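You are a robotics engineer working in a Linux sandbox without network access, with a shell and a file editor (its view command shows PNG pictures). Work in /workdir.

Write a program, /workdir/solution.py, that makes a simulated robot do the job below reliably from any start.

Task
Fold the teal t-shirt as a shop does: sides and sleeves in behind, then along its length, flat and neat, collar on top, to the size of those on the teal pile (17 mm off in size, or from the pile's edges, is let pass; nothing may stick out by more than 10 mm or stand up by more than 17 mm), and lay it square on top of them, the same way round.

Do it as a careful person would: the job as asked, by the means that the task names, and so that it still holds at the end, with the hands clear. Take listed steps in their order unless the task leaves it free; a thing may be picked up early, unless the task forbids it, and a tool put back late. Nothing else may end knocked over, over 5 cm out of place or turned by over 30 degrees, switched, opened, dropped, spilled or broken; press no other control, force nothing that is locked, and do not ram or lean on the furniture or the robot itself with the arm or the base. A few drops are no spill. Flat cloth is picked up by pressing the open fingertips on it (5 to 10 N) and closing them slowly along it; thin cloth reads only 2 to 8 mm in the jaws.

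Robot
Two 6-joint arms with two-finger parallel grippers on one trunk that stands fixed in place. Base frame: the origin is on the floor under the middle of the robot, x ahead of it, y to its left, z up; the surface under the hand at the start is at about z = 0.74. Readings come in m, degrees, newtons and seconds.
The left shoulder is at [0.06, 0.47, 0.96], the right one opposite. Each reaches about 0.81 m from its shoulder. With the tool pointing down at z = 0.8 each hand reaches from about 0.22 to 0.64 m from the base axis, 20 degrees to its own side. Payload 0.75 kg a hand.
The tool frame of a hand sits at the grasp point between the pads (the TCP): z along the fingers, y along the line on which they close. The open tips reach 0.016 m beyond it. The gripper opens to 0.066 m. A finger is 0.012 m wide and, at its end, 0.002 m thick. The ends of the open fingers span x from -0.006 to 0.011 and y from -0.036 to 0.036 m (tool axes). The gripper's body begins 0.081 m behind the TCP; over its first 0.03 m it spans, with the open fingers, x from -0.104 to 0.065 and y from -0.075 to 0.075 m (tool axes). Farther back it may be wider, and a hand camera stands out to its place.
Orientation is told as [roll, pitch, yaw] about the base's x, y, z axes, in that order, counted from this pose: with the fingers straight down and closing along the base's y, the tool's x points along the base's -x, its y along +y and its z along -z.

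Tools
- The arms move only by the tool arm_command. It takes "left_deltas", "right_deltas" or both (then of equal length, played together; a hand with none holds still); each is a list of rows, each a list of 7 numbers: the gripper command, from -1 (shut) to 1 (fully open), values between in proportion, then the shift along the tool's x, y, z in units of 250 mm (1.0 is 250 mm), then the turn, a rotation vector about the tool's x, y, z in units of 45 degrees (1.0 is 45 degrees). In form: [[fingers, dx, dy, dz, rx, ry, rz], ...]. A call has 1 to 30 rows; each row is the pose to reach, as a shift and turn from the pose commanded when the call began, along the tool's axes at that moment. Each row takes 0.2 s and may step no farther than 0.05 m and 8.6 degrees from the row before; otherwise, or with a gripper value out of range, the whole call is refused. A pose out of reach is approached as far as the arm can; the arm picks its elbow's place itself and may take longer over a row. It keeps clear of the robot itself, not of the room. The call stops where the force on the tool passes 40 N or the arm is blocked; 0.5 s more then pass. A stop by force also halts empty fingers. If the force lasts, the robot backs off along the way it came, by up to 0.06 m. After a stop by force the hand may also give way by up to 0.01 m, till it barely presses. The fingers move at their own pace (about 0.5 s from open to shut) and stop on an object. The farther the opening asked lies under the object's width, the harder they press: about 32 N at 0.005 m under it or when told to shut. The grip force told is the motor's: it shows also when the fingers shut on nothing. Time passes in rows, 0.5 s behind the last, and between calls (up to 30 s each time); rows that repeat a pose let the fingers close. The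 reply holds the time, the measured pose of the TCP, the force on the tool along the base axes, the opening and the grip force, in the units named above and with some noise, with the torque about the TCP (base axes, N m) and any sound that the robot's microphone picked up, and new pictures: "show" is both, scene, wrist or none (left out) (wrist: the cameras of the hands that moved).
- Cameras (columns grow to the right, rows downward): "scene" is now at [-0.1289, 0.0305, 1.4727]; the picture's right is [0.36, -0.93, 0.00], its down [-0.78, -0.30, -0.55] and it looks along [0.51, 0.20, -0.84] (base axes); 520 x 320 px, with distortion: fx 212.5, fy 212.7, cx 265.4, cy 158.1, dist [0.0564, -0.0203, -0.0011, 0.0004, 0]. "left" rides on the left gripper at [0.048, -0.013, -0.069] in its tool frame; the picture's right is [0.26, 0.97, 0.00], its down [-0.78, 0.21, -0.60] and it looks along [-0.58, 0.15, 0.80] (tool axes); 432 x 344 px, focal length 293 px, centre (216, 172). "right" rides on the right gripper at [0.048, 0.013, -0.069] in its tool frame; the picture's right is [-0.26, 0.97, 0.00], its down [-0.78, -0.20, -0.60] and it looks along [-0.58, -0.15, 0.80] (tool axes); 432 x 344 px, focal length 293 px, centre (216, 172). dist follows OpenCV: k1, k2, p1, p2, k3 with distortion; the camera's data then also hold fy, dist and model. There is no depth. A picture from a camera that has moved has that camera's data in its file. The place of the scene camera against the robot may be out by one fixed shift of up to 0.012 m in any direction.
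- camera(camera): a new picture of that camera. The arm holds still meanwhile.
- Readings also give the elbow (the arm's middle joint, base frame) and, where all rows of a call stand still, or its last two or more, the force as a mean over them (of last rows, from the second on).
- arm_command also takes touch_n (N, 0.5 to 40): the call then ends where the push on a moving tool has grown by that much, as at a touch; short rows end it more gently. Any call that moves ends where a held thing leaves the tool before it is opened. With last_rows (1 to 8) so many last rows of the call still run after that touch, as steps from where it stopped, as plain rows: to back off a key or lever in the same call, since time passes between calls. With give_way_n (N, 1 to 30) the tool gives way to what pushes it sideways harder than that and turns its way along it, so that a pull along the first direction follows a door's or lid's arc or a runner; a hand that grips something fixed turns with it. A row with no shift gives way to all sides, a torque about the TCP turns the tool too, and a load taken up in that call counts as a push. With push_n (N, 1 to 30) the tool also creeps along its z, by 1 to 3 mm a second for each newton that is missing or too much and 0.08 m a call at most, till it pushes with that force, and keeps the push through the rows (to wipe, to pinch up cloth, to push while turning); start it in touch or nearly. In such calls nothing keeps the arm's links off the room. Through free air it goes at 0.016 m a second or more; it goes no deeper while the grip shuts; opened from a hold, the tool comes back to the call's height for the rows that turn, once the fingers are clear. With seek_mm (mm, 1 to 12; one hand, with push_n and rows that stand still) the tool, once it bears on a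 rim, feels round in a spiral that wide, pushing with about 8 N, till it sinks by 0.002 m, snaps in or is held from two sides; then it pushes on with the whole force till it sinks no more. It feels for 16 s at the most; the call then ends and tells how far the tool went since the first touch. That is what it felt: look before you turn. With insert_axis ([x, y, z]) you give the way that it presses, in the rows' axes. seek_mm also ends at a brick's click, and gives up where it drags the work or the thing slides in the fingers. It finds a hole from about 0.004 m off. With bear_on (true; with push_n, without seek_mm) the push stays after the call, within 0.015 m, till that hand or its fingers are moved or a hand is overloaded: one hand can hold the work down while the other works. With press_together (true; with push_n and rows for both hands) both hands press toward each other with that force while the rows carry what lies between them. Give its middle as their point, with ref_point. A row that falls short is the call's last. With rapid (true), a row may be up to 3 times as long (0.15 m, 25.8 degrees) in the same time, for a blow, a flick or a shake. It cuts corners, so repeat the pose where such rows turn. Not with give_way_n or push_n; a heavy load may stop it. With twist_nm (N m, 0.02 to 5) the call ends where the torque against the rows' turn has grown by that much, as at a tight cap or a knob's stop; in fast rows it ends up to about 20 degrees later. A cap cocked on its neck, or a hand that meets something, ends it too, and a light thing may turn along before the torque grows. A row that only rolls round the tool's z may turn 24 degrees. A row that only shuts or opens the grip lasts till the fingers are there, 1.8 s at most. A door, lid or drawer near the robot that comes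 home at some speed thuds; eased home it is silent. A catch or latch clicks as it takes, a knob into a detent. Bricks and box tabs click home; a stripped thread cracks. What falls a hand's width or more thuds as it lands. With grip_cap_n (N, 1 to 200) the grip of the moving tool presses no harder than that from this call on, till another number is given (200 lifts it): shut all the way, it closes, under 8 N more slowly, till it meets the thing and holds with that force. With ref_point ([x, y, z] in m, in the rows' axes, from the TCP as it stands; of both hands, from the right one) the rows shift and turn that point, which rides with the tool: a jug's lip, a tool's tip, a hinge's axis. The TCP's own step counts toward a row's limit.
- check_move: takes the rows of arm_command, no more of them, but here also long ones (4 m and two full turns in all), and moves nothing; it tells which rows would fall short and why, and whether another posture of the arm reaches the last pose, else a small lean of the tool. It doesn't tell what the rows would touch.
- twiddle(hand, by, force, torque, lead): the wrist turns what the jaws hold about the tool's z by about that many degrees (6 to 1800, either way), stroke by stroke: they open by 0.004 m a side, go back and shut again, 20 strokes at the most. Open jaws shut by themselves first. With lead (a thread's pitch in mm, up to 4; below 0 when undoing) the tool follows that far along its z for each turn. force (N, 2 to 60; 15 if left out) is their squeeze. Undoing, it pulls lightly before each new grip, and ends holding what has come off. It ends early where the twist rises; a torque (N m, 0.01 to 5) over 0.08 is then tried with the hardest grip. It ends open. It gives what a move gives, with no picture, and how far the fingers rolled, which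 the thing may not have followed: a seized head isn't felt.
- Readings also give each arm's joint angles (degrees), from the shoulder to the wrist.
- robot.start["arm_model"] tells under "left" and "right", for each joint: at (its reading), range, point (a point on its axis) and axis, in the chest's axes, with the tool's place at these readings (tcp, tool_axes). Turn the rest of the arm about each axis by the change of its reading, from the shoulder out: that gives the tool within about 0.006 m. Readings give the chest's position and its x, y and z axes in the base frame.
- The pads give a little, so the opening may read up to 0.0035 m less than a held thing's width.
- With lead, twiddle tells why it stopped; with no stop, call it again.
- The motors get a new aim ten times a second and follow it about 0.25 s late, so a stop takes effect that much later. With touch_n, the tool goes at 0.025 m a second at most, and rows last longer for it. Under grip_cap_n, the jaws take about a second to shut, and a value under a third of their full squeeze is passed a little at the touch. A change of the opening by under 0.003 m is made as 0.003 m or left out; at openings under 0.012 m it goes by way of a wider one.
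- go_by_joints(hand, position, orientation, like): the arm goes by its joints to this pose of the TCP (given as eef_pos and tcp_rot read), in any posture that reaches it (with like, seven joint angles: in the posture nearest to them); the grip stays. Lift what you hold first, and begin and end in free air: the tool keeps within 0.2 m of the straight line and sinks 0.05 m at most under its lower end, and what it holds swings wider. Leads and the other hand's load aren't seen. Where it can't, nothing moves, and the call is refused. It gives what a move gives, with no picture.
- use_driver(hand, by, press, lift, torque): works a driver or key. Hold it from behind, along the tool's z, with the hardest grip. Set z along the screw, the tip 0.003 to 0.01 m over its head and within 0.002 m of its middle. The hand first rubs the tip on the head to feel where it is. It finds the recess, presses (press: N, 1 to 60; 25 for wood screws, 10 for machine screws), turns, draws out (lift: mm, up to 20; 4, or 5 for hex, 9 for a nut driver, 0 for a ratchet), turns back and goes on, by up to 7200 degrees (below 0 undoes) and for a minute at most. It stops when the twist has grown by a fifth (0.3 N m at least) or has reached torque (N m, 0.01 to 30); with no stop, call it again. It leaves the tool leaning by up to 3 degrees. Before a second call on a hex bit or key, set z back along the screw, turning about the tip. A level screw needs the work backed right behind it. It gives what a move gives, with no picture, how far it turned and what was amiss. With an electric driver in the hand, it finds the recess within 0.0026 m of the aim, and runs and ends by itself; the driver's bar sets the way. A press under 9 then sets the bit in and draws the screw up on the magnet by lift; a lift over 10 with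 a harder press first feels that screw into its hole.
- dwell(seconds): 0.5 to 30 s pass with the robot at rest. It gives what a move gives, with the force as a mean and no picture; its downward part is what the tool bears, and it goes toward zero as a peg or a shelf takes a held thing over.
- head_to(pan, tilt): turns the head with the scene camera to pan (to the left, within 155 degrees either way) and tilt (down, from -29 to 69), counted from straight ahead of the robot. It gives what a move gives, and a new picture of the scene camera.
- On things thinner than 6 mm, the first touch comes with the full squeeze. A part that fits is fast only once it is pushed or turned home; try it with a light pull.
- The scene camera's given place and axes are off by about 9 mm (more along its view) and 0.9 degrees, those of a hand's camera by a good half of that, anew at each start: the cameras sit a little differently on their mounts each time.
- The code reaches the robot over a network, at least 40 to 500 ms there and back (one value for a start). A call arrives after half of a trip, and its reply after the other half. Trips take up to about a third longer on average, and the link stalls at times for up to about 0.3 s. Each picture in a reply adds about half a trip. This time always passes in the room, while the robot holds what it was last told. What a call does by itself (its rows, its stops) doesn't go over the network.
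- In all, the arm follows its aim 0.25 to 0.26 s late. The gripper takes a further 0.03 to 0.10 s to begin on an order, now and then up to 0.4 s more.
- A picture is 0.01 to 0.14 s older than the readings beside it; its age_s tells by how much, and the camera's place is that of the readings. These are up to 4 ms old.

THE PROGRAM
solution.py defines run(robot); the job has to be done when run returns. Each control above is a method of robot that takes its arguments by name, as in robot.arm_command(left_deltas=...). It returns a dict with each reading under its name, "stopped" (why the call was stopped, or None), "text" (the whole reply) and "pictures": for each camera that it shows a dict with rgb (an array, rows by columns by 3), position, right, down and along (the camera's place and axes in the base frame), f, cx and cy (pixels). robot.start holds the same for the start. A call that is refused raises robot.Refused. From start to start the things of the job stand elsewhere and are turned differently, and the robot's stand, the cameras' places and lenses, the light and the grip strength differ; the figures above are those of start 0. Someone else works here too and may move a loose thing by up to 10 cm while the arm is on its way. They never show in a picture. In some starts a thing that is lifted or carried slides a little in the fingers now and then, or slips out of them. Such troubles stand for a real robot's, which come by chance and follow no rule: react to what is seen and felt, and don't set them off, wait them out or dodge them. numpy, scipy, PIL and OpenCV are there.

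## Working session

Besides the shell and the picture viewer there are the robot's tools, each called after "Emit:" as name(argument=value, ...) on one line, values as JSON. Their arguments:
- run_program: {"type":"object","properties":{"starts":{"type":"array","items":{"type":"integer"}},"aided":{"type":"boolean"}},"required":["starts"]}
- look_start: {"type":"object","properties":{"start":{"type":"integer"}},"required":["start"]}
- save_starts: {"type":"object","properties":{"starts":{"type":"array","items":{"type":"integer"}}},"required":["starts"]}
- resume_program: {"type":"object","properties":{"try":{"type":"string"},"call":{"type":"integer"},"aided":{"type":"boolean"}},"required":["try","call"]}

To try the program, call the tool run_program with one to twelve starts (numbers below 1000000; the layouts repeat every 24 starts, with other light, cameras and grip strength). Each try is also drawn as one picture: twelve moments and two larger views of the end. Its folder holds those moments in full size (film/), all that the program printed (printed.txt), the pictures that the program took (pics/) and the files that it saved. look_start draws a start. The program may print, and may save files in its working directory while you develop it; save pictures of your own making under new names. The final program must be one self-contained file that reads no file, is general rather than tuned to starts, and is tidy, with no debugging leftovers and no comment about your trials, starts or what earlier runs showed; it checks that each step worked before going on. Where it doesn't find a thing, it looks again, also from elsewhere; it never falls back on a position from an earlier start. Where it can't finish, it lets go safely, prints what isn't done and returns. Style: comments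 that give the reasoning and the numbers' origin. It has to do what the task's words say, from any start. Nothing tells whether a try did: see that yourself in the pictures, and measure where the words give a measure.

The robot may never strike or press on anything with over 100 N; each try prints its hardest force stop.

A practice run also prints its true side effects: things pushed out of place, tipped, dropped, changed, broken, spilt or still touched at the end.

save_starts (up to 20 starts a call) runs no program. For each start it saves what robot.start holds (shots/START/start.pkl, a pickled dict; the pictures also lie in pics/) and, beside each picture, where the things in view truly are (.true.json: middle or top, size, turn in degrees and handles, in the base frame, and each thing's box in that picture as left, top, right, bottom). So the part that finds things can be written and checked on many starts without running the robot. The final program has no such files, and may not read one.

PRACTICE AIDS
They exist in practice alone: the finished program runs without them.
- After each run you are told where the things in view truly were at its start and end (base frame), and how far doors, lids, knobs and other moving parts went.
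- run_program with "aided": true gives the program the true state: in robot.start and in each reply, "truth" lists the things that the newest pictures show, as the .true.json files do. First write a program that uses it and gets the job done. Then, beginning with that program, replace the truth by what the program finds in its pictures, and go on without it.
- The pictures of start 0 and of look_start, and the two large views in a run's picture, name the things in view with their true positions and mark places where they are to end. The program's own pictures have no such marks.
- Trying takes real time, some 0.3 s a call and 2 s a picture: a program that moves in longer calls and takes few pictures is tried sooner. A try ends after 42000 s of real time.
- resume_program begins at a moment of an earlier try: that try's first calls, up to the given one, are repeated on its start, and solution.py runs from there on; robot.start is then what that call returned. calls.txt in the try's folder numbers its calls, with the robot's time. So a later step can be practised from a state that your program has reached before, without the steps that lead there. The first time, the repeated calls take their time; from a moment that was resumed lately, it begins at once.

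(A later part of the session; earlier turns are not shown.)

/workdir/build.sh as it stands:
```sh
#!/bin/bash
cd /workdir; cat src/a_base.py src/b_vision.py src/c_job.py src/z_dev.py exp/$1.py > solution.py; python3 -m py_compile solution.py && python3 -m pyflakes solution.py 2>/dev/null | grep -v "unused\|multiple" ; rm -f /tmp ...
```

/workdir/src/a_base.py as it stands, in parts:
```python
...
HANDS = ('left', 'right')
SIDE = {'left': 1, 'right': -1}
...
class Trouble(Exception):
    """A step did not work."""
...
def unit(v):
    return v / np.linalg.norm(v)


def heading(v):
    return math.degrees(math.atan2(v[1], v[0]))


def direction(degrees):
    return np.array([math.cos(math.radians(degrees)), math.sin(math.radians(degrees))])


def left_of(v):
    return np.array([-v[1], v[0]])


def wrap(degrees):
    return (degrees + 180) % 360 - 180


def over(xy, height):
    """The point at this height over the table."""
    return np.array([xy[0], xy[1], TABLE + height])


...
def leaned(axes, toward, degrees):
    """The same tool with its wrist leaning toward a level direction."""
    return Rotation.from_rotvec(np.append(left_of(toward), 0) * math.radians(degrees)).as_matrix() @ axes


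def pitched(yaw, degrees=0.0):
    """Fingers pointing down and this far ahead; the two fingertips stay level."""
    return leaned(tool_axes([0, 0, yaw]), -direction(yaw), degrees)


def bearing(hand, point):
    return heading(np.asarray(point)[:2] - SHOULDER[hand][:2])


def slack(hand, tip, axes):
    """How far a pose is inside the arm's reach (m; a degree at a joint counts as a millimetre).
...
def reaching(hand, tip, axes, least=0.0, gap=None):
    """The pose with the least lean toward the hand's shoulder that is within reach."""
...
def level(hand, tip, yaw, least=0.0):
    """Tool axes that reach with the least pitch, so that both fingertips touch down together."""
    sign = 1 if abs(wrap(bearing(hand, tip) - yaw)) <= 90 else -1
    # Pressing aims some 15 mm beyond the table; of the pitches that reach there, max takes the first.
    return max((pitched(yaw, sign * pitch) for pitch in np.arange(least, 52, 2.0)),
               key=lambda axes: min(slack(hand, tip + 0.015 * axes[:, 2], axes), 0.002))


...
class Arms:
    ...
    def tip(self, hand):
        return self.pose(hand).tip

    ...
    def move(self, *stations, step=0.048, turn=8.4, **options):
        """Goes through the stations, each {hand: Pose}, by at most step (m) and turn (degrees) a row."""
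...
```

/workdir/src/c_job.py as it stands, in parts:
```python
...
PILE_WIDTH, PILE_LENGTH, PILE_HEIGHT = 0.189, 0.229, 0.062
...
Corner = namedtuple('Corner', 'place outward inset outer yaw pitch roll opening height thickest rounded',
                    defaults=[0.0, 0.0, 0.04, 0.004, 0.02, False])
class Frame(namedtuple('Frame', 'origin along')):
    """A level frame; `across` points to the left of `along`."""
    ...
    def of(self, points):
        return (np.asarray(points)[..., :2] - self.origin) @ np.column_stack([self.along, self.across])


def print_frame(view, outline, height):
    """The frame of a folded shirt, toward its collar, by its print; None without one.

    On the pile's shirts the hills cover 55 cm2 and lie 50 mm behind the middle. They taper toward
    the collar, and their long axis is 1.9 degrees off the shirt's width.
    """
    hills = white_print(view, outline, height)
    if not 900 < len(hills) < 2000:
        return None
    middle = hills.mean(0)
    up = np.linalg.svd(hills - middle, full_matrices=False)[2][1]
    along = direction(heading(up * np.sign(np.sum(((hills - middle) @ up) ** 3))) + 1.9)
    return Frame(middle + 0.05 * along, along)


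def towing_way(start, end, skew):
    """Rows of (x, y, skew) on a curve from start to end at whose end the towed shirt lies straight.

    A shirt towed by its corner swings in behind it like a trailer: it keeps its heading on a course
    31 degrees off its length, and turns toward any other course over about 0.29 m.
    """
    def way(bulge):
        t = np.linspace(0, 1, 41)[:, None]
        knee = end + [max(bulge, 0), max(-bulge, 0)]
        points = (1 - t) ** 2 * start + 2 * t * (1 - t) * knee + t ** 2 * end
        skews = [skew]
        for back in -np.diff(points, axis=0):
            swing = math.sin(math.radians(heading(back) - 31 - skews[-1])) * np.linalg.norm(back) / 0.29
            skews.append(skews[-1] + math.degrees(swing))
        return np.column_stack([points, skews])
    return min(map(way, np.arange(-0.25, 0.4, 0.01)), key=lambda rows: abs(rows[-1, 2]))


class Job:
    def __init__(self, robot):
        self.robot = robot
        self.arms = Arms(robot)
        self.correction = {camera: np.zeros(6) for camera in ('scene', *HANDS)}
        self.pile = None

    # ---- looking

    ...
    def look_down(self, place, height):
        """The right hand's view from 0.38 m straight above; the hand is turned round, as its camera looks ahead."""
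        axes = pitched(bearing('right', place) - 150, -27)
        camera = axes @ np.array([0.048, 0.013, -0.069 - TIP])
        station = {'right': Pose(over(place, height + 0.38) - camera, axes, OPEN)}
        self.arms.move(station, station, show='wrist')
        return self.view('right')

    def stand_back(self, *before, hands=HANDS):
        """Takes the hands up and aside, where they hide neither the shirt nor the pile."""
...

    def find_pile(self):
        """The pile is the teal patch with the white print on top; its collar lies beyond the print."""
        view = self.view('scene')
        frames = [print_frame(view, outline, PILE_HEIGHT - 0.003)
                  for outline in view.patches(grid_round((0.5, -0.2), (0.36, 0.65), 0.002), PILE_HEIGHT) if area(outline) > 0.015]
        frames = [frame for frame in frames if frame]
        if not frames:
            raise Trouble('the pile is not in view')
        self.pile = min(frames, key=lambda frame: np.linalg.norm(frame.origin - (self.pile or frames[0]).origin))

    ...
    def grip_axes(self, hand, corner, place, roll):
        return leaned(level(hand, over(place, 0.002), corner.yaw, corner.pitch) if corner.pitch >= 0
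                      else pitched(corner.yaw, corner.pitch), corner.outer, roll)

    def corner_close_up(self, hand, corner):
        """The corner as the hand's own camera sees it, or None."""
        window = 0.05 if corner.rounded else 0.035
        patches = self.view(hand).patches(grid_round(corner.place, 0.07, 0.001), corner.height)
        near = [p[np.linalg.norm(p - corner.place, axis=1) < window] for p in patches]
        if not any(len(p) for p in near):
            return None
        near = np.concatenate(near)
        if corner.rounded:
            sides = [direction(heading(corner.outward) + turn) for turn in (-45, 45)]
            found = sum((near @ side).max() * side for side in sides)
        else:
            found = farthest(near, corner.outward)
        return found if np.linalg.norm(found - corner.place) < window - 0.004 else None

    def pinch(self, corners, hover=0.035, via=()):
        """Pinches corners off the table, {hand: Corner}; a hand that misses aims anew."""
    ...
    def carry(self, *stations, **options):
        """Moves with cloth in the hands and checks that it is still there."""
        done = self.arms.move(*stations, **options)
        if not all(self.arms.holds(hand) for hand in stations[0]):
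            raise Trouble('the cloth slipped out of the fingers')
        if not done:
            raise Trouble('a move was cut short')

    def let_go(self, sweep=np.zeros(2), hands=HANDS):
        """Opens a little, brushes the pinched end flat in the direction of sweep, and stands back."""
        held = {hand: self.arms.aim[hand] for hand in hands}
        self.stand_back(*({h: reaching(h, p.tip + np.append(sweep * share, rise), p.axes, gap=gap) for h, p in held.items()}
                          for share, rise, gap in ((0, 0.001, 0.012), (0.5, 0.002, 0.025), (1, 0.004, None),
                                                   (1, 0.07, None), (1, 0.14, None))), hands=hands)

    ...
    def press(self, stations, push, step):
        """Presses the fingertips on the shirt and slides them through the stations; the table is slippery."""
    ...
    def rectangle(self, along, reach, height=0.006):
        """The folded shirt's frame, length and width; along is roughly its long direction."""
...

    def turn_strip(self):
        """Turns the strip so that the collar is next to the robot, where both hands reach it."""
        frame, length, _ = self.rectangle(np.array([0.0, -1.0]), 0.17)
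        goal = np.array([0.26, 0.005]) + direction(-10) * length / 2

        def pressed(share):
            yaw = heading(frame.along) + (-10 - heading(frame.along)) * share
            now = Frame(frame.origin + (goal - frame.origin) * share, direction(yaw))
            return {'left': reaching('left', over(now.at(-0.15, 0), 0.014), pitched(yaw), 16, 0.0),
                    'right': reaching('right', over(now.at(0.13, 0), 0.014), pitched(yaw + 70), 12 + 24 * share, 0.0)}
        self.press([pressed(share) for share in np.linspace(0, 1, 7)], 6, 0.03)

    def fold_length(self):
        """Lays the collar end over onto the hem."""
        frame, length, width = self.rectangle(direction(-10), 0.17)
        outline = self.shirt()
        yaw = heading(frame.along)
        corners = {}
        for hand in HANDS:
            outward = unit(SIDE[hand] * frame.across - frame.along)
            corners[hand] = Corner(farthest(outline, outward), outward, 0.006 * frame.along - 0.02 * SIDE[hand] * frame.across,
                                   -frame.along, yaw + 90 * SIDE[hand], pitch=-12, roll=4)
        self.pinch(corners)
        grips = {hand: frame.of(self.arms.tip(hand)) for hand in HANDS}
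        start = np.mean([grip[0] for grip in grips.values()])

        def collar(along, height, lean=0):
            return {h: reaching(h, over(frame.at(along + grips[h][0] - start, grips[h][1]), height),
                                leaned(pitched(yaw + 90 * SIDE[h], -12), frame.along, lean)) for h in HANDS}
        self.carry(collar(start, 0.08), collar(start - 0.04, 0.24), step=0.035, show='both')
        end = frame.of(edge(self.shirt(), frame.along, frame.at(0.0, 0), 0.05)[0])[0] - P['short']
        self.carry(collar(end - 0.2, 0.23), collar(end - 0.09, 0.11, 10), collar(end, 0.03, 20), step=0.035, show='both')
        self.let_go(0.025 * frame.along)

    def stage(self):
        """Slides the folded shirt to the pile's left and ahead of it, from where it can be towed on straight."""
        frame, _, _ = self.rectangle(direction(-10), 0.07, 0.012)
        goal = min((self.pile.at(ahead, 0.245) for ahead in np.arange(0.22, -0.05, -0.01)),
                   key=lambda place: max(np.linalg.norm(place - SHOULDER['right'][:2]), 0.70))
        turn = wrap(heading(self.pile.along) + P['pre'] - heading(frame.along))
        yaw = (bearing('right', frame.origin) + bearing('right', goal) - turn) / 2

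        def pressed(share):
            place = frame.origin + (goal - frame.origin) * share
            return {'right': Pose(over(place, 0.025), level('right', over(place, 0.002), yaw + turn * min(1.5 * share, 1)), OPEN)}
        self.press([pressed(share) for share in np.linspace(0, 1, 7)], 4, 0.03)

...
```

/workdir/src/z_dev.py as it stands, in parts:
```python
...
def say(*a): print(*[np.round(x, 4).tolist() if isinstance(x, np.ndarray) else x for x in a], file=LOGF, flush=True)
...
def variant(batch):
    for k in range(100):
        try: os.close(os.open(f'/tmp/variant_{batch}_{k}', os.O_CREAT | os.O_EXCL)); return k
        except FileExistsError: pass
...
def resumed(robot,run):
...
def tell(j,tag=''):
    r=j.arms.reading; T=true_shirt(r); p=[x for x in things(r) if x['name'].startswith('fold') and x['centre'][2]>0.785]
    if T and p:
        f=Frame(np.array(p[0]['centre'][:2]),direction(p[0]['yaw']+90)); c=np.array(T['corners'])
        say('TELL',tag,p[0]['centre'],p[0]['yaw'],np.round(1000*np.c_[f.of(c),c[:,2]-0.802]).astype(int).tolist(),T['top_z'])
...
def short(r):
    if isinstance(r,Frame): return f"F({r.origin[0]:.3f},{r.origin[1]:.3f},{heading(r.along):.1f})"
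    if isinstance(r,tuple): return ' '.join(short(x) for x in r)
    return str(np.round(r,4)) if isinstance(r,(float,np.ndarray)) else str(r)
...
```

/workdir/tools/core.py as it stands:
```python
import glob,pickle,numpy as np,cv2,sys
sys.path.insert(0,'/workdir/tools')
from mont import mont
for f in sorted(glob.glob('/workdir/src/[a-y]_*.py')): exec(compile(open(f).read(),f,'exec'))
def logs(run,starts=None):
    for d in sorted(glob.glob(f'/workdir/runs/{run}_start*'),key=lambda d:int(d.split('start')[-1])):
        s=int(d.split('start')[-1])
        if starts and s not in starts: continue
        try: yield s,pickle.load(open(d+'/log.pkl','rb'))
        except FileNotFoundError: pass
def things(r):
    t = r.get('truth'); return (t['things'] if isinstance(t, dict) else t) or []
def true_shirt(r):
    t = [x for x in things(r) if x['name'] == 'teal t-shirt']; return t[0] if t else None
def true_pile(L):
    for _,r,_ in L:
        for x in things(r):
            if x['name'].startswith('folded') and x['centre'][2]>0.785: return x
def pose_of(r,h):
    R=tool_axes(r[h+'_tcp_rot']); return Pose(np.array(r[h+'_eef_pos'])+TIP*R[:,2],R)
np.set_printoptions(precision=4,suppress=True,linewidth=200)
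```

View /workdir/runs/033_start8/film.png

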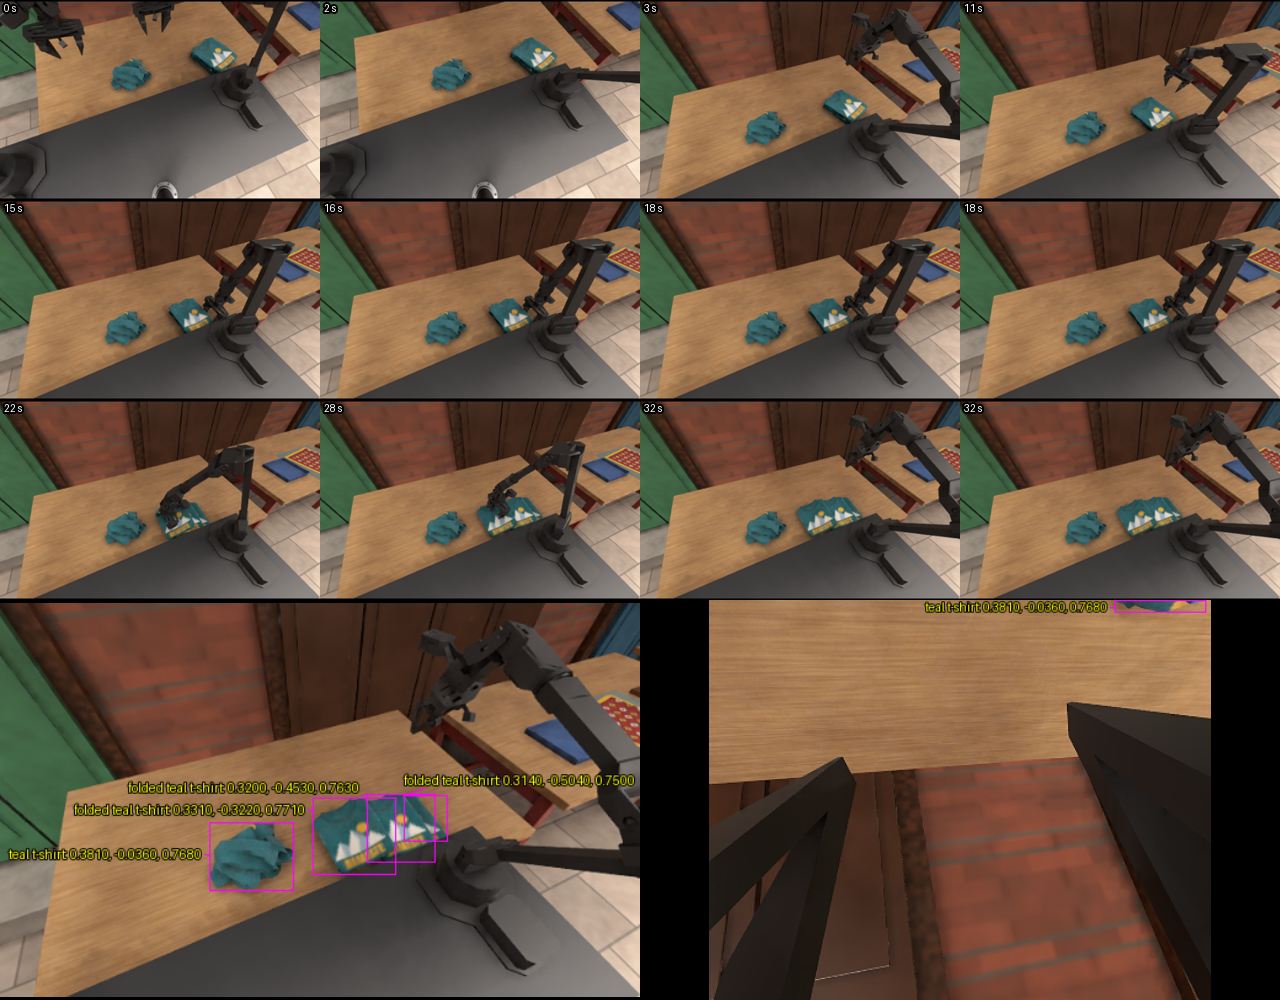

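```bash
cd /workdir && python3 - <<'EOF'
s=open('src/c_job.py').read()
def rep(a,b,n=1):
    global s
    assert s.count(a)==n,(a,s.count(a))
    s=s.replace(a,b)
a=s.index("def towing_way"); b=s.index("class Job:")
s=s[:a]+s[b:]
rep("""        return (np.asarray(points)[..., :2] - self.origin) @ np.column_stack([self.along, self.across])
""","""        return (np.asarray(points)[..., :2] - self.origin) @ np.column_stack([self.along, self.across])

    def turn_to(self, other):
        return wrap(heading(other.along) - heading(self.along))

    def toward(self, other, share):
        return Frame(self.origin + (other.origin - self.origin) * share,
                     direction(heading(self.along) + self.turn_to(other) * share))
""")
rep("""    def find_pile(self):
        \"\"\"The pile is the teal patch with the white print on top; its collar lies beyond the print.\"\"\"
        view = self.view('scene')
        frames = [print_frame(view, outline, PILE_HEIGHT - 0.003)
""","""    def find_pile(self, near=None, height=PILE_HEIGHT - 0.003):
        \"\"\"The pile is the teal patch with the white print on top; of two, the one nearer to its last place.\"\"\"
        view = self.view('scene')
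        frames = [print_frame(view, outline, height)
""")
rep("(self.pile or frames[0]).origin","(near or self.pile or frames[0]).origin")
rep("""            sides = [direction(heading(corner.outward) + turn) for turn in (-45, 45)]
""","""            sides = [direction(heading(corner.outward) + turn) for turn in (-45, 45)]
""")
a=s.index("    def turn_strip(self):"); b=s.index("    def fold_length(self):")
s=s[:a]+s[b:]
a=s.index("    def stage(self):")
s=s[:a]+'''    def slide(self, way, spots, height, push):
        """Presses the shut fingers on spots {hand: (along, across)} of a thing and slides it through the frames of way."""
        frames = [a.toward(b, share) for a, b in zip(way, way[1:]) for share in np.arange(0, 1, 0.2)] + [way[-1]]
        lean = 18 * (len(spots) - 1)        # two hands lean apart
        return self.press([{h: reaching(h, over(frame.at(*spot), height), pitched(heading(frame.along) / 2), lean, 0.0)
                            for h, spot in spots.items()} for frame in frames], push, 0.025)

    def stage(self, along):
        """Slides the folded shirt out of the way, with its crease toward the robot."""
        frame, _, _ = self.rectangle(along, 0.07, 0.012)
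        goal = Frame(BENCH.at(0.275, 0), BENCH.along)
        self.slide([frame, goal], {'left': (-0.045, 0.055), 'right': (-0.045, -0.055)}, 0.03, 4)

    def fetch_pile(self):
        """Slides the pile behind the folded shirt, where both hands reach it."""
        halt = Frame(np.array([0.365, -0.17]), self.pile.along)
        self.slide([self.pile, halt], {'right': (0, 0)}, PILE_HEIGHT + 0.012, 10)
        self.find_pile(halt)
        shirt = print_frame(self.view('scene'), self.shirt(0.015), 0.018)
        say('SHIRT', short(shirt), 'PILE', short(self.pile))
        goal = BENCH
        turned = Frame(self.pile.toward(goal, 0.4).origin, goal.along)
        self.slide([self.pile, turned, goal], {'left': (0, 0.06), 'right': (0, -0.06)}, PILE_HEIGHT + 0.012, 6)
        self.find_pile(goal)

    def tow_onto_pile(self):
        """Takes the folded shirt by both ends of its crease and tows it onto the pile."""
        arms, pile = self.arms, self.pile
        shirt = print_frame(self.view('scene'), self.shirt(0.015), 0.018)
        if shirt is None:
            raise Trouble('the print is not on top of the folded shirt')
        say('SHIRT', short(shirt), 'PILE', short(self.pile))

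        def crease_ends(frame, height):
            return {h: Corner(frame.at(-0.115, 0.09 * SIDE[h]), unit(SIDE[h] * frame.across - frame.along),
                              P['bite'] * frame.along - 0.02 * SIDE[h] * frame.across, -frame.along,
                              heading(frame.along) + 90 * SIDE[h], pitch=-12, roll=2, opening=0.045, height=height, rounded=True)
                    for h in HANDS}

        def holding(frame, half, height, lean=0):
            return {h: reaching(h, over(frame.at(0, half * SIDE[h]), height),
                                leaned(pitched(heading(frame.along) + 90 * SIDE[h], -12), -frame.along, lean)) for h in HANDS}
        # The pile's corners are looked at from where the hands will let go, so the arms' own errors cancel.
        edge_ = Frame(pile.at(-0.11, 0), pile.along)
        arms.move(holding(edge_, 0.12, 0.22), *[holding(edge_, 0.075, 0.125)] * 2, show='wrist')
        ends = [self.corner_close_up(hand, corner) for hand, corner in crease_ends(pile, 0.052).items()]
        if any(end is None for end in ends):
            raise Trouble('the pile is not where it was seen')
        goal = Frame((ends[0] + ends[1]) / 2, pile.along)
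        corners = crease_ends(shirt, 0.015)
        self.pinch(corners, hover=0.075, via=[holding(Frame(shirt.at(-0.12, 0), shirt.along), 0.075, 0.14)])
        left, right = (arms.tip(hand)[:2] for hand in HANDS)
        start, half = Frame((left + right) / 2, -left_of(unit(left - right))), np.linalg.norm(left - right) / 2

        def at(along, height, lean=0):
            return holding(Frame(goal.at(along, 0), goal.along), half, height, lean)
        self.carry(holding(start, half, 0.07), at(0.255, 0.13), at(0.19, P['high'], 10), step=0.025, show='both')
        tell(self, 'edge')
        self.carry(at(0.09, P['high'], 20), step=0.025, show='both')
        tell(self, 'mid')
        self.carry(at(0.03, 0.12, P['lean']), at(P['end'], 0.085, P['lean']), step=0.02, show='both')
        tell(self, 'down')
        self.let_go(-0.012 * goal.along)
'''
rep("""    def __init__(self, robot):
        self.robot = robot
        self.arms""","""    def __init__(self, robot):
        self.robot = robot
        self.arms""")
rep("""def print_frame(""","""# Where both hands reach the pile's near edge, and also a folded shirt that lies beyond it.
BENCH = Frame(np.array([0.345, 0.0]), direction(3))


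def print_frame(""")
rep("""        return leaned(level(hand, over(place, 0.002), corner.yaw, corner.pitch) if corner.pitch >= 0
                      else pitched(corner.yaw, corner.pitch), corner.outer, roll)
""","""        return leaned(level(hand, over(place, 0.002), corner.yaw, abs(corner.pitch)), corner.outer, roll)
""")
rep("""        return self.view('right')

    def stand_back""","""        return self.view('right')

    def stand_back""")
rep("axes = pitched(bearing('right', place) - 150, -27)","axes = pitched(bearing('right', place) - 150, -37)")
open('src/c_job.py','w').write(s)
EOF
cat > exp/h2.py <<'EOF'
P=dict(bite=0.008,high=0.16,lean=25,end=0.005)
def slabs(j,tag):
    S=sorted([x for x in things(j.arms.reading) if x['name'].startswith('fold')],key=lambda x:-x['centre'][2])
    say('SLABS',tag,[(x['centre'][0],x['centre'][1],x['yaw']+90) for x in S])
def job(robot):
    j,s,t=resumed(robot,'024'); k=variant('h2'); say('variant',k,s,t); arms=j.arms
    j.find_pile(); home=j.pile
    j.stage(direction(0)); j.fetch_pile(); slabs(j,'fetched')
    j.tow_onto_pile(); tell(j,'laid'); j.look_down(j.pile.origin,0.03); j.stand_back(); slabs(j,'laid')
    g=Frame(j.pile.at(0,-0.06),direction(-15))
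    j.slide([j.pile,g],{'left':(0,0.055),'right':(0,-0.055)},0.09,8); tell(j,'turned'); slabs(j,'turned')
    j.find_pile(g,0.08); j.look_down(j.pile.origin,0.03); j.stand_back()
    j.slide([j.pile,Frame(home.origin,j.pile.along)],{'right':(0,0)},0.09,14); tell(j,'home'); slabs(j,'home')
    j.find_pile(home,0.08); j.look_down(j.pile.origin,0.03)
EOF
./build.sh h2; python3 - <<'EOF'
exec(open('/workdir/tools/core.py').read())
# level(): which way does it lean for the crease/collar grips?
for h in HANDS:
    for p,yaw in (((0.505,0.07*SIDE[h]),3+90*SIDE[h]),((0.345+0.07*SIDE[h],0.15+0.02*SIDE[h]),-75+90*SIDE[h])):
        a=level(h,over(p,0.002),yaw,12); print(h,p,a[:,2].round(2),round(slack(h,over(p,0.002),a),3))
EOF
```

```text
left (0.505, 0.07) [ 0.01 -0.21 -0.98] 0.008
left (0.415, 0.16999999999999998) [ 0.2   0.05 -0.98] 0.03
right (0.505, -0.07) [-0.01  0.21 -0.98] 0.007
right (0.27499999999999997, 0.13) [ 0.65  0.17 -0.74] 0.002
```

Emit:
resume_program(try="024_start0", call=46, aided=true)

```text
start 0: the program ran to its end; ended at 200 s after 11 calls; force stops 0; side effects: tee pile was pushed out of place; picture: runs/034_start0/film.png
truly, at the start (base frame, m): teal t-shirt middle [0.423, 0.073, 0.768], its own corners (two of the hem, then the upper outer ends) [[0.37, 0.112, 0.742], [0.367, 0.02, 0.742], [0.386, -0.016, 0.741], [0.41, 0.166, 0.741]], the middle of its top edge [0.51, 0.02, 0.742], 21% lying open; folded teal t-shirt middle [0.45, -0.392, 0.792], turned -94.0 degrees
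truly, at the end (base frame, m): teal t-shirt middle [0.58, 0.003, 0.753], its own corners (two of the hem, then the upper outer ends) [[0.671, 0.052, 0.757], [0.659, -0.038, 0.748], [0.606, 0.022, 0.762], [0.603, 0.042, 0.75]], the middle of its top edge [0.681, 0.0, 0.742], 28% lying open; folded teal t-shirt middle [0.346, -0.026, 0.792], turned -89.0 degrees; folded teal t-shirt middle [0.355, -0.037, 0.771], turned -88.0 degrees; folded teal t-shirt middle [0.358, -0.035, 0.75], turned -91.0 degrees
TROUBLE a corner is not where it was seen
```

```bash
cd /workdir; ls; wc -l src/*; cat src/a_base.py
```

```text
__pycache__
build.sh
exp
pics
runs
shots
solution.py
src
start0
tools
v
  173 src/a_base.py
  154 src/b_vision.py
  412 src/c_job.py
  328 src/c_job_v024.bak
   69 src/z_dev.py
 1136 total
"""Folds the teal t-shirt and lays it on the teal pile."""
import math
from collections import namedtuple

import cv2
import numpy as np
from scipy.optimize import least_squares
from scipy.spatial.transform import Rotation
from scipy.stats import siegelslopes

HANDS = ('left', 'right')
SIDE = {'left': 1, 'right': -1}
SHOULDER = {hand: np.array([0.06, 0.47 * SIDE[hand], 0.96]) for hand in HANDS}
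TABLE = 0.74
TIP = 0.016          # the fingertips reach this far beyond the TCP
OPEN = 0.066
UP = np.array([0.0, 0.0, 1.0])

# Where a hand is to be: its fingertips, its tool axes and its opening (None keeps it).
Pose = namedtuple('Pose', 'tip axes gap', defaults=[None])


class Trouble(Exception):
    """A step did not work."""


# ---------------------------------------------------------------- geometry

def unit(v):
    return v / np.linalg.norm(v)


def heading(v):
    return math.degrees(math.atan2(v[1], v[0]))


def direction(degrees):
    return np.array([math.cos(math.radians(degrees)), math.sin(math.radians(degrees))])


def left_of(v):
    return np.array([-v[1], v[0]])


def wrap(degrees):
    return (degrees + 180) % 360 - 180


def over(xy, height):
    """The point at this height over the table."""
    return np.array([xy[0], xy[1], TABLE + height])


def tool_axes(roll_pitch_yaw):
    return Rotation.from_euler('xyz', roll_pitch_yaw, degrees=True).as_matrix() @ np.diag([-1.0, 1.0, -1.0])


def leaned(axes, toward, degrees):
    """The same tool with its wrist leaning toward a level direction."""
    return Rotation.from_rotvec(np.append(left_of(toward), 0) * math.radians(degrees)).as_matrix() @ axes


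def pitched(yaw, degrees=0.0):
    """Fingers pointing down and this far ahead; the two fingertips stay level."""
    return leaned(tool_axes([0, 0, yaw]), -direction(yaw), degrees)


def bearing(hand, point):
    return heading(np.asarray(point)[:2] - SHOULDER[hand][:2])


def slack(hand, tip, axes):
    """How far a pose is inside the arm's reach (m; a degree at a joint counts as a millimetre).

    From the arm model: the wrist lies 0.2 m behind the TCP, and the upper arm (0.306 m, cranked by
    11.3 degrees) and forearm (0.3 m) span 0.6 m. The shoulder dips by 70 degrees and the wrist
    bends by 126; 3 degrees of each are kept in hand.
    """
    wrist = tip - (0.2 + TIP) * axes[:, 2] - SHOULDER[hand]
    span = np.linalg.norm(wrist)
    if span > 0.605:
        return 0.6 - span
    dip = math.acos(wrist[2] / span) - math.acos(min(1.0, (0.3058 ** 2 + span ** 2 - 0.3 ** 2) / (2 * 0.3058 * span)))
    elbow = 0.3058 * np.append(math.sin(dip) * unit(wrist[:2]), math.cos(dip))
    bend = math.acos(np.clip(unit(wrist - elbow) @ axes[:, 2], -1, 1))
    return min(0.6 - span, 0.001 * (67 + 11.3 - math.degrees(dip)), 0.001 * (123 - math.degrees(bend)))


def reaching(hand, tip, axes, least=0.0, gap=None):
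    """The pose with the least lean toward the hand's shoulder that is within reach."""
    tip = np.asarray(tip, float)
    back = -direction(bearing(hand, tip))
    for lean in np.arange(least, 96, 2.0):
        pose = Pose(tip, leaned(axes, back, lean), gap)
        if slack(hand, tip, pose.axes) > 0.004:
            break
    return pose


def level(hand, tip, yaw, least=0.0):
    """Tool axes that reach with the least pitch, so that both fingertips touch down together."""
    sign = 1 if abs(wrap(bearing(hand, tip) - yaw)) <= 90 else -1
    # Pressing aims some 15 mm beyond the table; of the pitches that reach there, max takes the first.
    return max((pitched(yaw, sign * pitch) for pitch in np.arange(least, 52, 2.0)),
               key=lambda axes: min(slack(hand, tip + 0.015 * axes[:, 2], axes), 0.002))


# ---------------------------------------------------------------- motion

class Arms:
    """Moves the hands along lines between poses and keeps the newest readings."""

    def __init__(self, robot):
        self.robot = robot
        self.reading = robot.start
        self.aim = {hand: self.pose(hand)._replace(gap=OPEN) for hand in HANDS}

    def pose(self, hand):
        axes = tool_axes(self.reading[hand + '_tcp_rot'])
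        return Pose(np.array(self.reading[hand + '_eef_pos']) + TIP * axes[:, 2], axes)

    def tip(self, hand):
        return self.pose(hand).tip

    def holds(self, hand):
        """Shut on nothing the jaws read 0; cloth reads from 1 mm, a big wad still under 20 mm."""
        return 0.0008 < self.reading[hand + '_finger_gap'] < 0.02

    def move(self, *stations, step=0.048, turn=8.4, **options):
        """Goes through the stations, each {hand: Pose}, by at most step (m) and turn (degrees) a row."""
        hands = list(stations[0])
        rows = {hand: [self.aim[hand]] for hand in hands}
        for station in stations:
            legs = {hand: self._leg(rows[hand][-1], station[hand]) for hand in hands}
            count = max(1, *(math.ceil(max(length / step, angle / turn)) for length, angle, _ in legs.values()))
            for hand in hands:
                rows[hand] += [legs[hand][2](i / count) for i in range(1, count + 1)]
        show = options.pop('show', 'none')
        total = len(rows[hands[0]]) - 1
        for first in range(0, total, 30):
            last = min(first + 30, total)
            deltas = {hand + '_deltas': [self._row(rows[hand][first], pose) for pose in rows[hand][first + 1:last + 1]]
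                      for hand in hands}
            self.reading = self.robot.arm_command(**deltas, **options, show=show if last == total else 'none')
            cut_short = self.reading['stopped'] or 'out of reach' in self.reading['text']
            for hand in hands:
                self.aim[hand] = rows[hand][last]
                if cut_short or 'push_n' in options:
                    # Such a call ends elsewhere than its rows say, and the next one counts from there.
                    self.aim[hand] = self.pose(hand)._replace(gap=self.aim[hand].gap)
            if cut_short:
                return False
        return True

    @staticmethod
    def _leg(start, end):
        """Length, turn and course of the straight way of the TCP between two poses."""
        begin = start.tip - TIP * start.axes[:, 2]
        shift = end.tip - TIP * end.axes[:, 2] - begin
        spin = Rotation.from_matrix(start.axes.T @ end.axes).as_rotvec()
        opening = 0.0 if end.gap is None else end.gap - start.gap

        def at(share):
            axes = start.axes @ Rotation.from_rotvec(spin * share).as_matrix()
            return Pose(begin + shift * share + TIP * axes[:, 2], axes, start.gap + opening * share)
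        return np.linalg.norm(shift), math.degrees(np.linalg.norm(spin)), at

    @staticmethod
    def _row(origin, pose):
        shift = origin.axes.T @ (pose.tip - origin.tip - TIP * (pose.axes - origin.axes)[:, 2])
        spin = Rotation.from_matrix(origin.axes.T @ pose.axes).as_rotvec(degrees=True)
        return [float(v) for v in (np.clip(2 * pose.gap / OPEN - 1, -1, 1), *(shift / 0.25), *(spin / 45))]
```

```bash
cd /workdir; cat src/b_vision.py
```

```text
# ---------------------------------------------------------------- pictures

class View:
    """A picture with its camera, corrected by a turn and a shift in the camera's own axes."""

    def __init__(self, picture, correction=np.zeros(6)):
        self.picture = picture
        self.rgb = np.asarray(picture['rgb'], np.float32)
        axes = np.column_stack([picture['right'], picture['down'], picture['along']])
        self.eye = np.array(picture['position']) + axes @ correction[3:]
        self.axes = axes @ Rotation.from_rotvec(correction[:3]).as_matrix()

    def pixels(self, points):
        p = self.picture
        local = (points - self.eye) @ self.axes
        depth = np.maximum(local[..., 2], 1e-3)
        x, y = np.clip(local[..., 0] / depth, -2, 2), np.clip(local[..., 1] / depth, -2, 2)
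        k1, k2, p1, p2, k3 = p.get('dist', (0, 0, 0, 0, 0))
        r2 = x * x + y * y
        radial = np.maximum(1 + r2 * (k1 + r2 * (k2 + r2 * k3)), 0.8)
        u = x * radial + 2 * p1 * x * y + p2 * (r2 + 2 * x * x)
        v = y * radial + 2 * p2 * x * y + p1 * (r2 + 2 * y * y)
        return np.stack([u * p['f'] + p['cx'], v * p.get('fy', p['f']) + p['cy']], -1)

    def colours(self, grid, height):
        """The picture laid out on a grid of (x, y) places at this height; black where it ends."""
        points = np.concatenate([grid, np.full(grid.shape[:2] + (1,), TABLE + height)], -1)
        at = self.pixels(points).astype(np.float32)
        return cv2.remap(self.rgb, at[..., 0], at[..., 1], cv2.INTER_LINEAR)

    def patches(self, grid, height, without=None):
        """The outlines of the teal patches on a grid, as (x, y) points, largest first.

        What the solid with the corners `without` covers in the picture is left out.
        """
        cell = grid[1, 0, 0] - grid[0, 0, 0]
        teal = tealness(self.colours(grid, height))
        if without is not None:
            rays = without - self.eye
            cover = self.eye[:2] + rays[:, :2] * ((TABLE + height - self.eye[2]) / rays[:, 2:])
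            cells = np.round((cover - grid[0, 0]) / cell).astype(np.int32)[:, ::-1]
            cv2.fillConvexPoly(teal, cv2.convexHull(np.ascontiguousarray(cells)), -1.0)
        sure = cv2.morphologyEx((teal > 0.07).astype(np.uint8), cv2.MORPH_OPEN, np.ones((3, 3)))
        # The edge lies half way from wood to cloth; the grey robot does too, so only next to sure cloth.
        mask = (cv2.dilate(sure, np.ones((5, 5))) > 0) & (teal > -0.03)
        contours, _ = cv2.findContours(mask.astype(np.uint8), cv2.RETR_EXTERNAL, cv2.CHAIN_APPROX_NONE)
        contours = sorted(contours, key=cv2.contourArea, reverse=True)
        return [grid[c[:, 0, 1], c[:, 0, 0]] for c in contours if cv2.contourArea(c) * cell ** 2 > 1e-4]


def grid_round(centre, reach, cell):
    """Places (x, y) in rows and columns, out to reach on each side of centre."""
    xs, ys = (np.arange(c - r, c + r, cell) for c, r in zip(centre, np.broadcast_to(reach, 2)))
    return np.stack(np.meshgrid(xs, ys, indexing='ij'), -1)


def tealness(rgb):
    """About +0.2 on the cloth, -0.25 on wood and 0 on the robot, in light and in shadow."""
    return (np.minimum(rgb[..., 1], rgb[..., 2]) - rgb[..., 0]) / (rgb.sum(-1) + 10)


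def area(outline):
    return cv2.contourArea(cv2.convexHull(outline.astype(np.float32)))


def farthest(points, way, band=0.002):
    """The middle of the points that lie farthest along a direction."""
    along = points @ way
    return points[along >= along.max() - band].mean(0)


def edge(outline, outward, middle, reach):
    """A point on the outline's straight edge and its normal, from the stretch within reach of middle."""
    along = left_of(outward)
    places = (outline - middle) @ along
    rim = [farthest(outline[near], outward, 0.001) for near in
           (np.abs(places - place) < 0.003 for place in np.arange(-reach, reach, 0.005)) if near.any()]
    if len(rim) < 8:
        raise Trouble('an edge of the shirt is not in view')
    x, y = ((np.array(rim) - middle) @ np.column_stack([along, outward])).T
    slope, offset = siegelslopes(y, x)          # by medians first, so a hand before the edge does no harm
    close = np.abs(y - offset - slope * x) <= max(0.005, np.median(np.abs(y - offset - slope * x)))
    slope, offset = np.polyfit(x[close], y[close], 1)
    return middle + offset * outward, unit(outward - slope * along)


def white_print(view, outline, height):
    """The places (4 mm2 each) of the white hills printed on the shirt with this outline; none if it shows none."""
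    grid = grid_round(outline.mean(0), 0.2, 0.002)
    inside = np.zeros(grid.shape[:2], np.uint8)
    cells = np.round((outline - grid[0, 0]) / 0.002).astype(np.int32)[:, ::-1]
    cv2.fillConvexPoly(inside, cv2.convexHull(np.ascontiguousarray(cells)), 1)
    rgb = view.colours(grid, height)
    # In blue light the white is twice as bright as the cloth, the wood and the print's yellow.
    cloth, white = np.percentile(rgb[inside > 0, 2], (50, 97))
    _, labels = cv2.connectedComponents((rgb[..., 2] > (cloth + white) / 2).astype(np.uint8))
    hills = labels == 1 + np.argmax(np.bincount(labels[inside > 0], minlength=2)[1:])
    return grid[hills & (tealness(rgb) < 0.09)]


def visible_tip(pose):
    """The last 5 mm of the fingers are too thin for the scene camera; their middle lies at tool x = 2.5 mm."""
    return pose.tip + pose.axes @ np.array([0.0025, 0.0, -0.005])


def fingertip_pixel(view, empty, pose):
    """Where the shut fingers end in a scene picture, or None; empty is that picture without the hands."""
    expected, behind = view.pixels(np.array([visible_tip(pose), pose.tip - 0.03 * pose.axes[:, 2]]))
    pointing = unit(expected - behind)
    offsets = np.stack(np.meshgrid(*[np.arange(-16, 16, 0.2)] * 2), -1)
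    at = (expected + offsets).astype(np.float32)
    now, before = (cv2.remap(v.rgb, at[..., 0], at[..., 1], cv2.INTER_LINEAR) for v in (view, empty))
    if np.mean(tealness(before) < -0.05) < 0.9:
        return None
    ratio = now[..., 0] / (before[..., 0] + 1)
    # Half way from the wood's brightness to the black fingers'.
    dark = ratio < (np.percentile(ratio, 75) + np.percentile(ratio, 3)) / 2
    count, labels, stats, _ = cv2.connectedComponentsWithStats(dark.astype(np.uint8))
    if count < 2 or np.percentile(ratio, 3) > 0.55:
        return None
    end = farthest(offsets[labels == 1 + np.argmax(stats[1:, cv2.CC_STAT_AREA])], pointing, 0.8)
    return expected + end if np.abs(end).max() < 13 else None


def scene_correction(picture, tips, pixels):
    """The camera's turn and shift that bring the fingertips to their pixels.

    The residuals are weighed by what is stated of them: the arms read to about a pixel, and the
    camera is off by about 0.9 degrees and, with its fixed shift, by about 12 mm.
    """
    spread = np.array([math.radians(0.7)] * 3 + [0.009] * 3)

    def residuals(scaled):
        return np.append(View(picture, scaled * spread).pixels(tips) - pixels, scaled)
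    return least_squares(residuals, np.zeros(6), loss='soft_l1', f_scale=2.0).x * spread


def wrist_correction(pictures, pose):
    """The hand camera's shift across its view that puts the shut fingertips at their peak in its pictures."""
    # The fingers ride with the camera, so they alone are dark in every picture.
    bright = cv2.GaussianBlur(np.max([np.asarray(p['rgb'], np.float32).max(-1) for p in pictures], 0), (0, 0), 1.0)
    view = View(pictures[-1])
    peak = pose.tip + 0.0085 * pose.axes[:, 0]      # the corner of the fingers' end that faces the camera
    expected = view.pixels(peak)
    u, v = np.round(expected).astype(int)
    window = bright[v - 60:v + 70, u - 70:u + 70].astype(np.uint8)
    dark = cv2.threshold(window, 0, 1, cv2.THRESH_BINARY_INV | cv2.THRESH_OTSU)[1]
    _, labels, stats, _ = cv2.connectedComponentsWithStats(dark)
    rows, columns = np.nonzero(labels == 1 + np.argmax(stats[1:, cv2.CC_STAT_AREA]))
    found = farthest(np.column_stack([columns + u - 70, rows + v - 60]), np.array([0, -1]), 2)
    depth = (peak - view.eye) @ view.axes[:, 2]
    return np.array([0, 0, 0, *((expected - found) * depth / view.picture['f']), 0])
```

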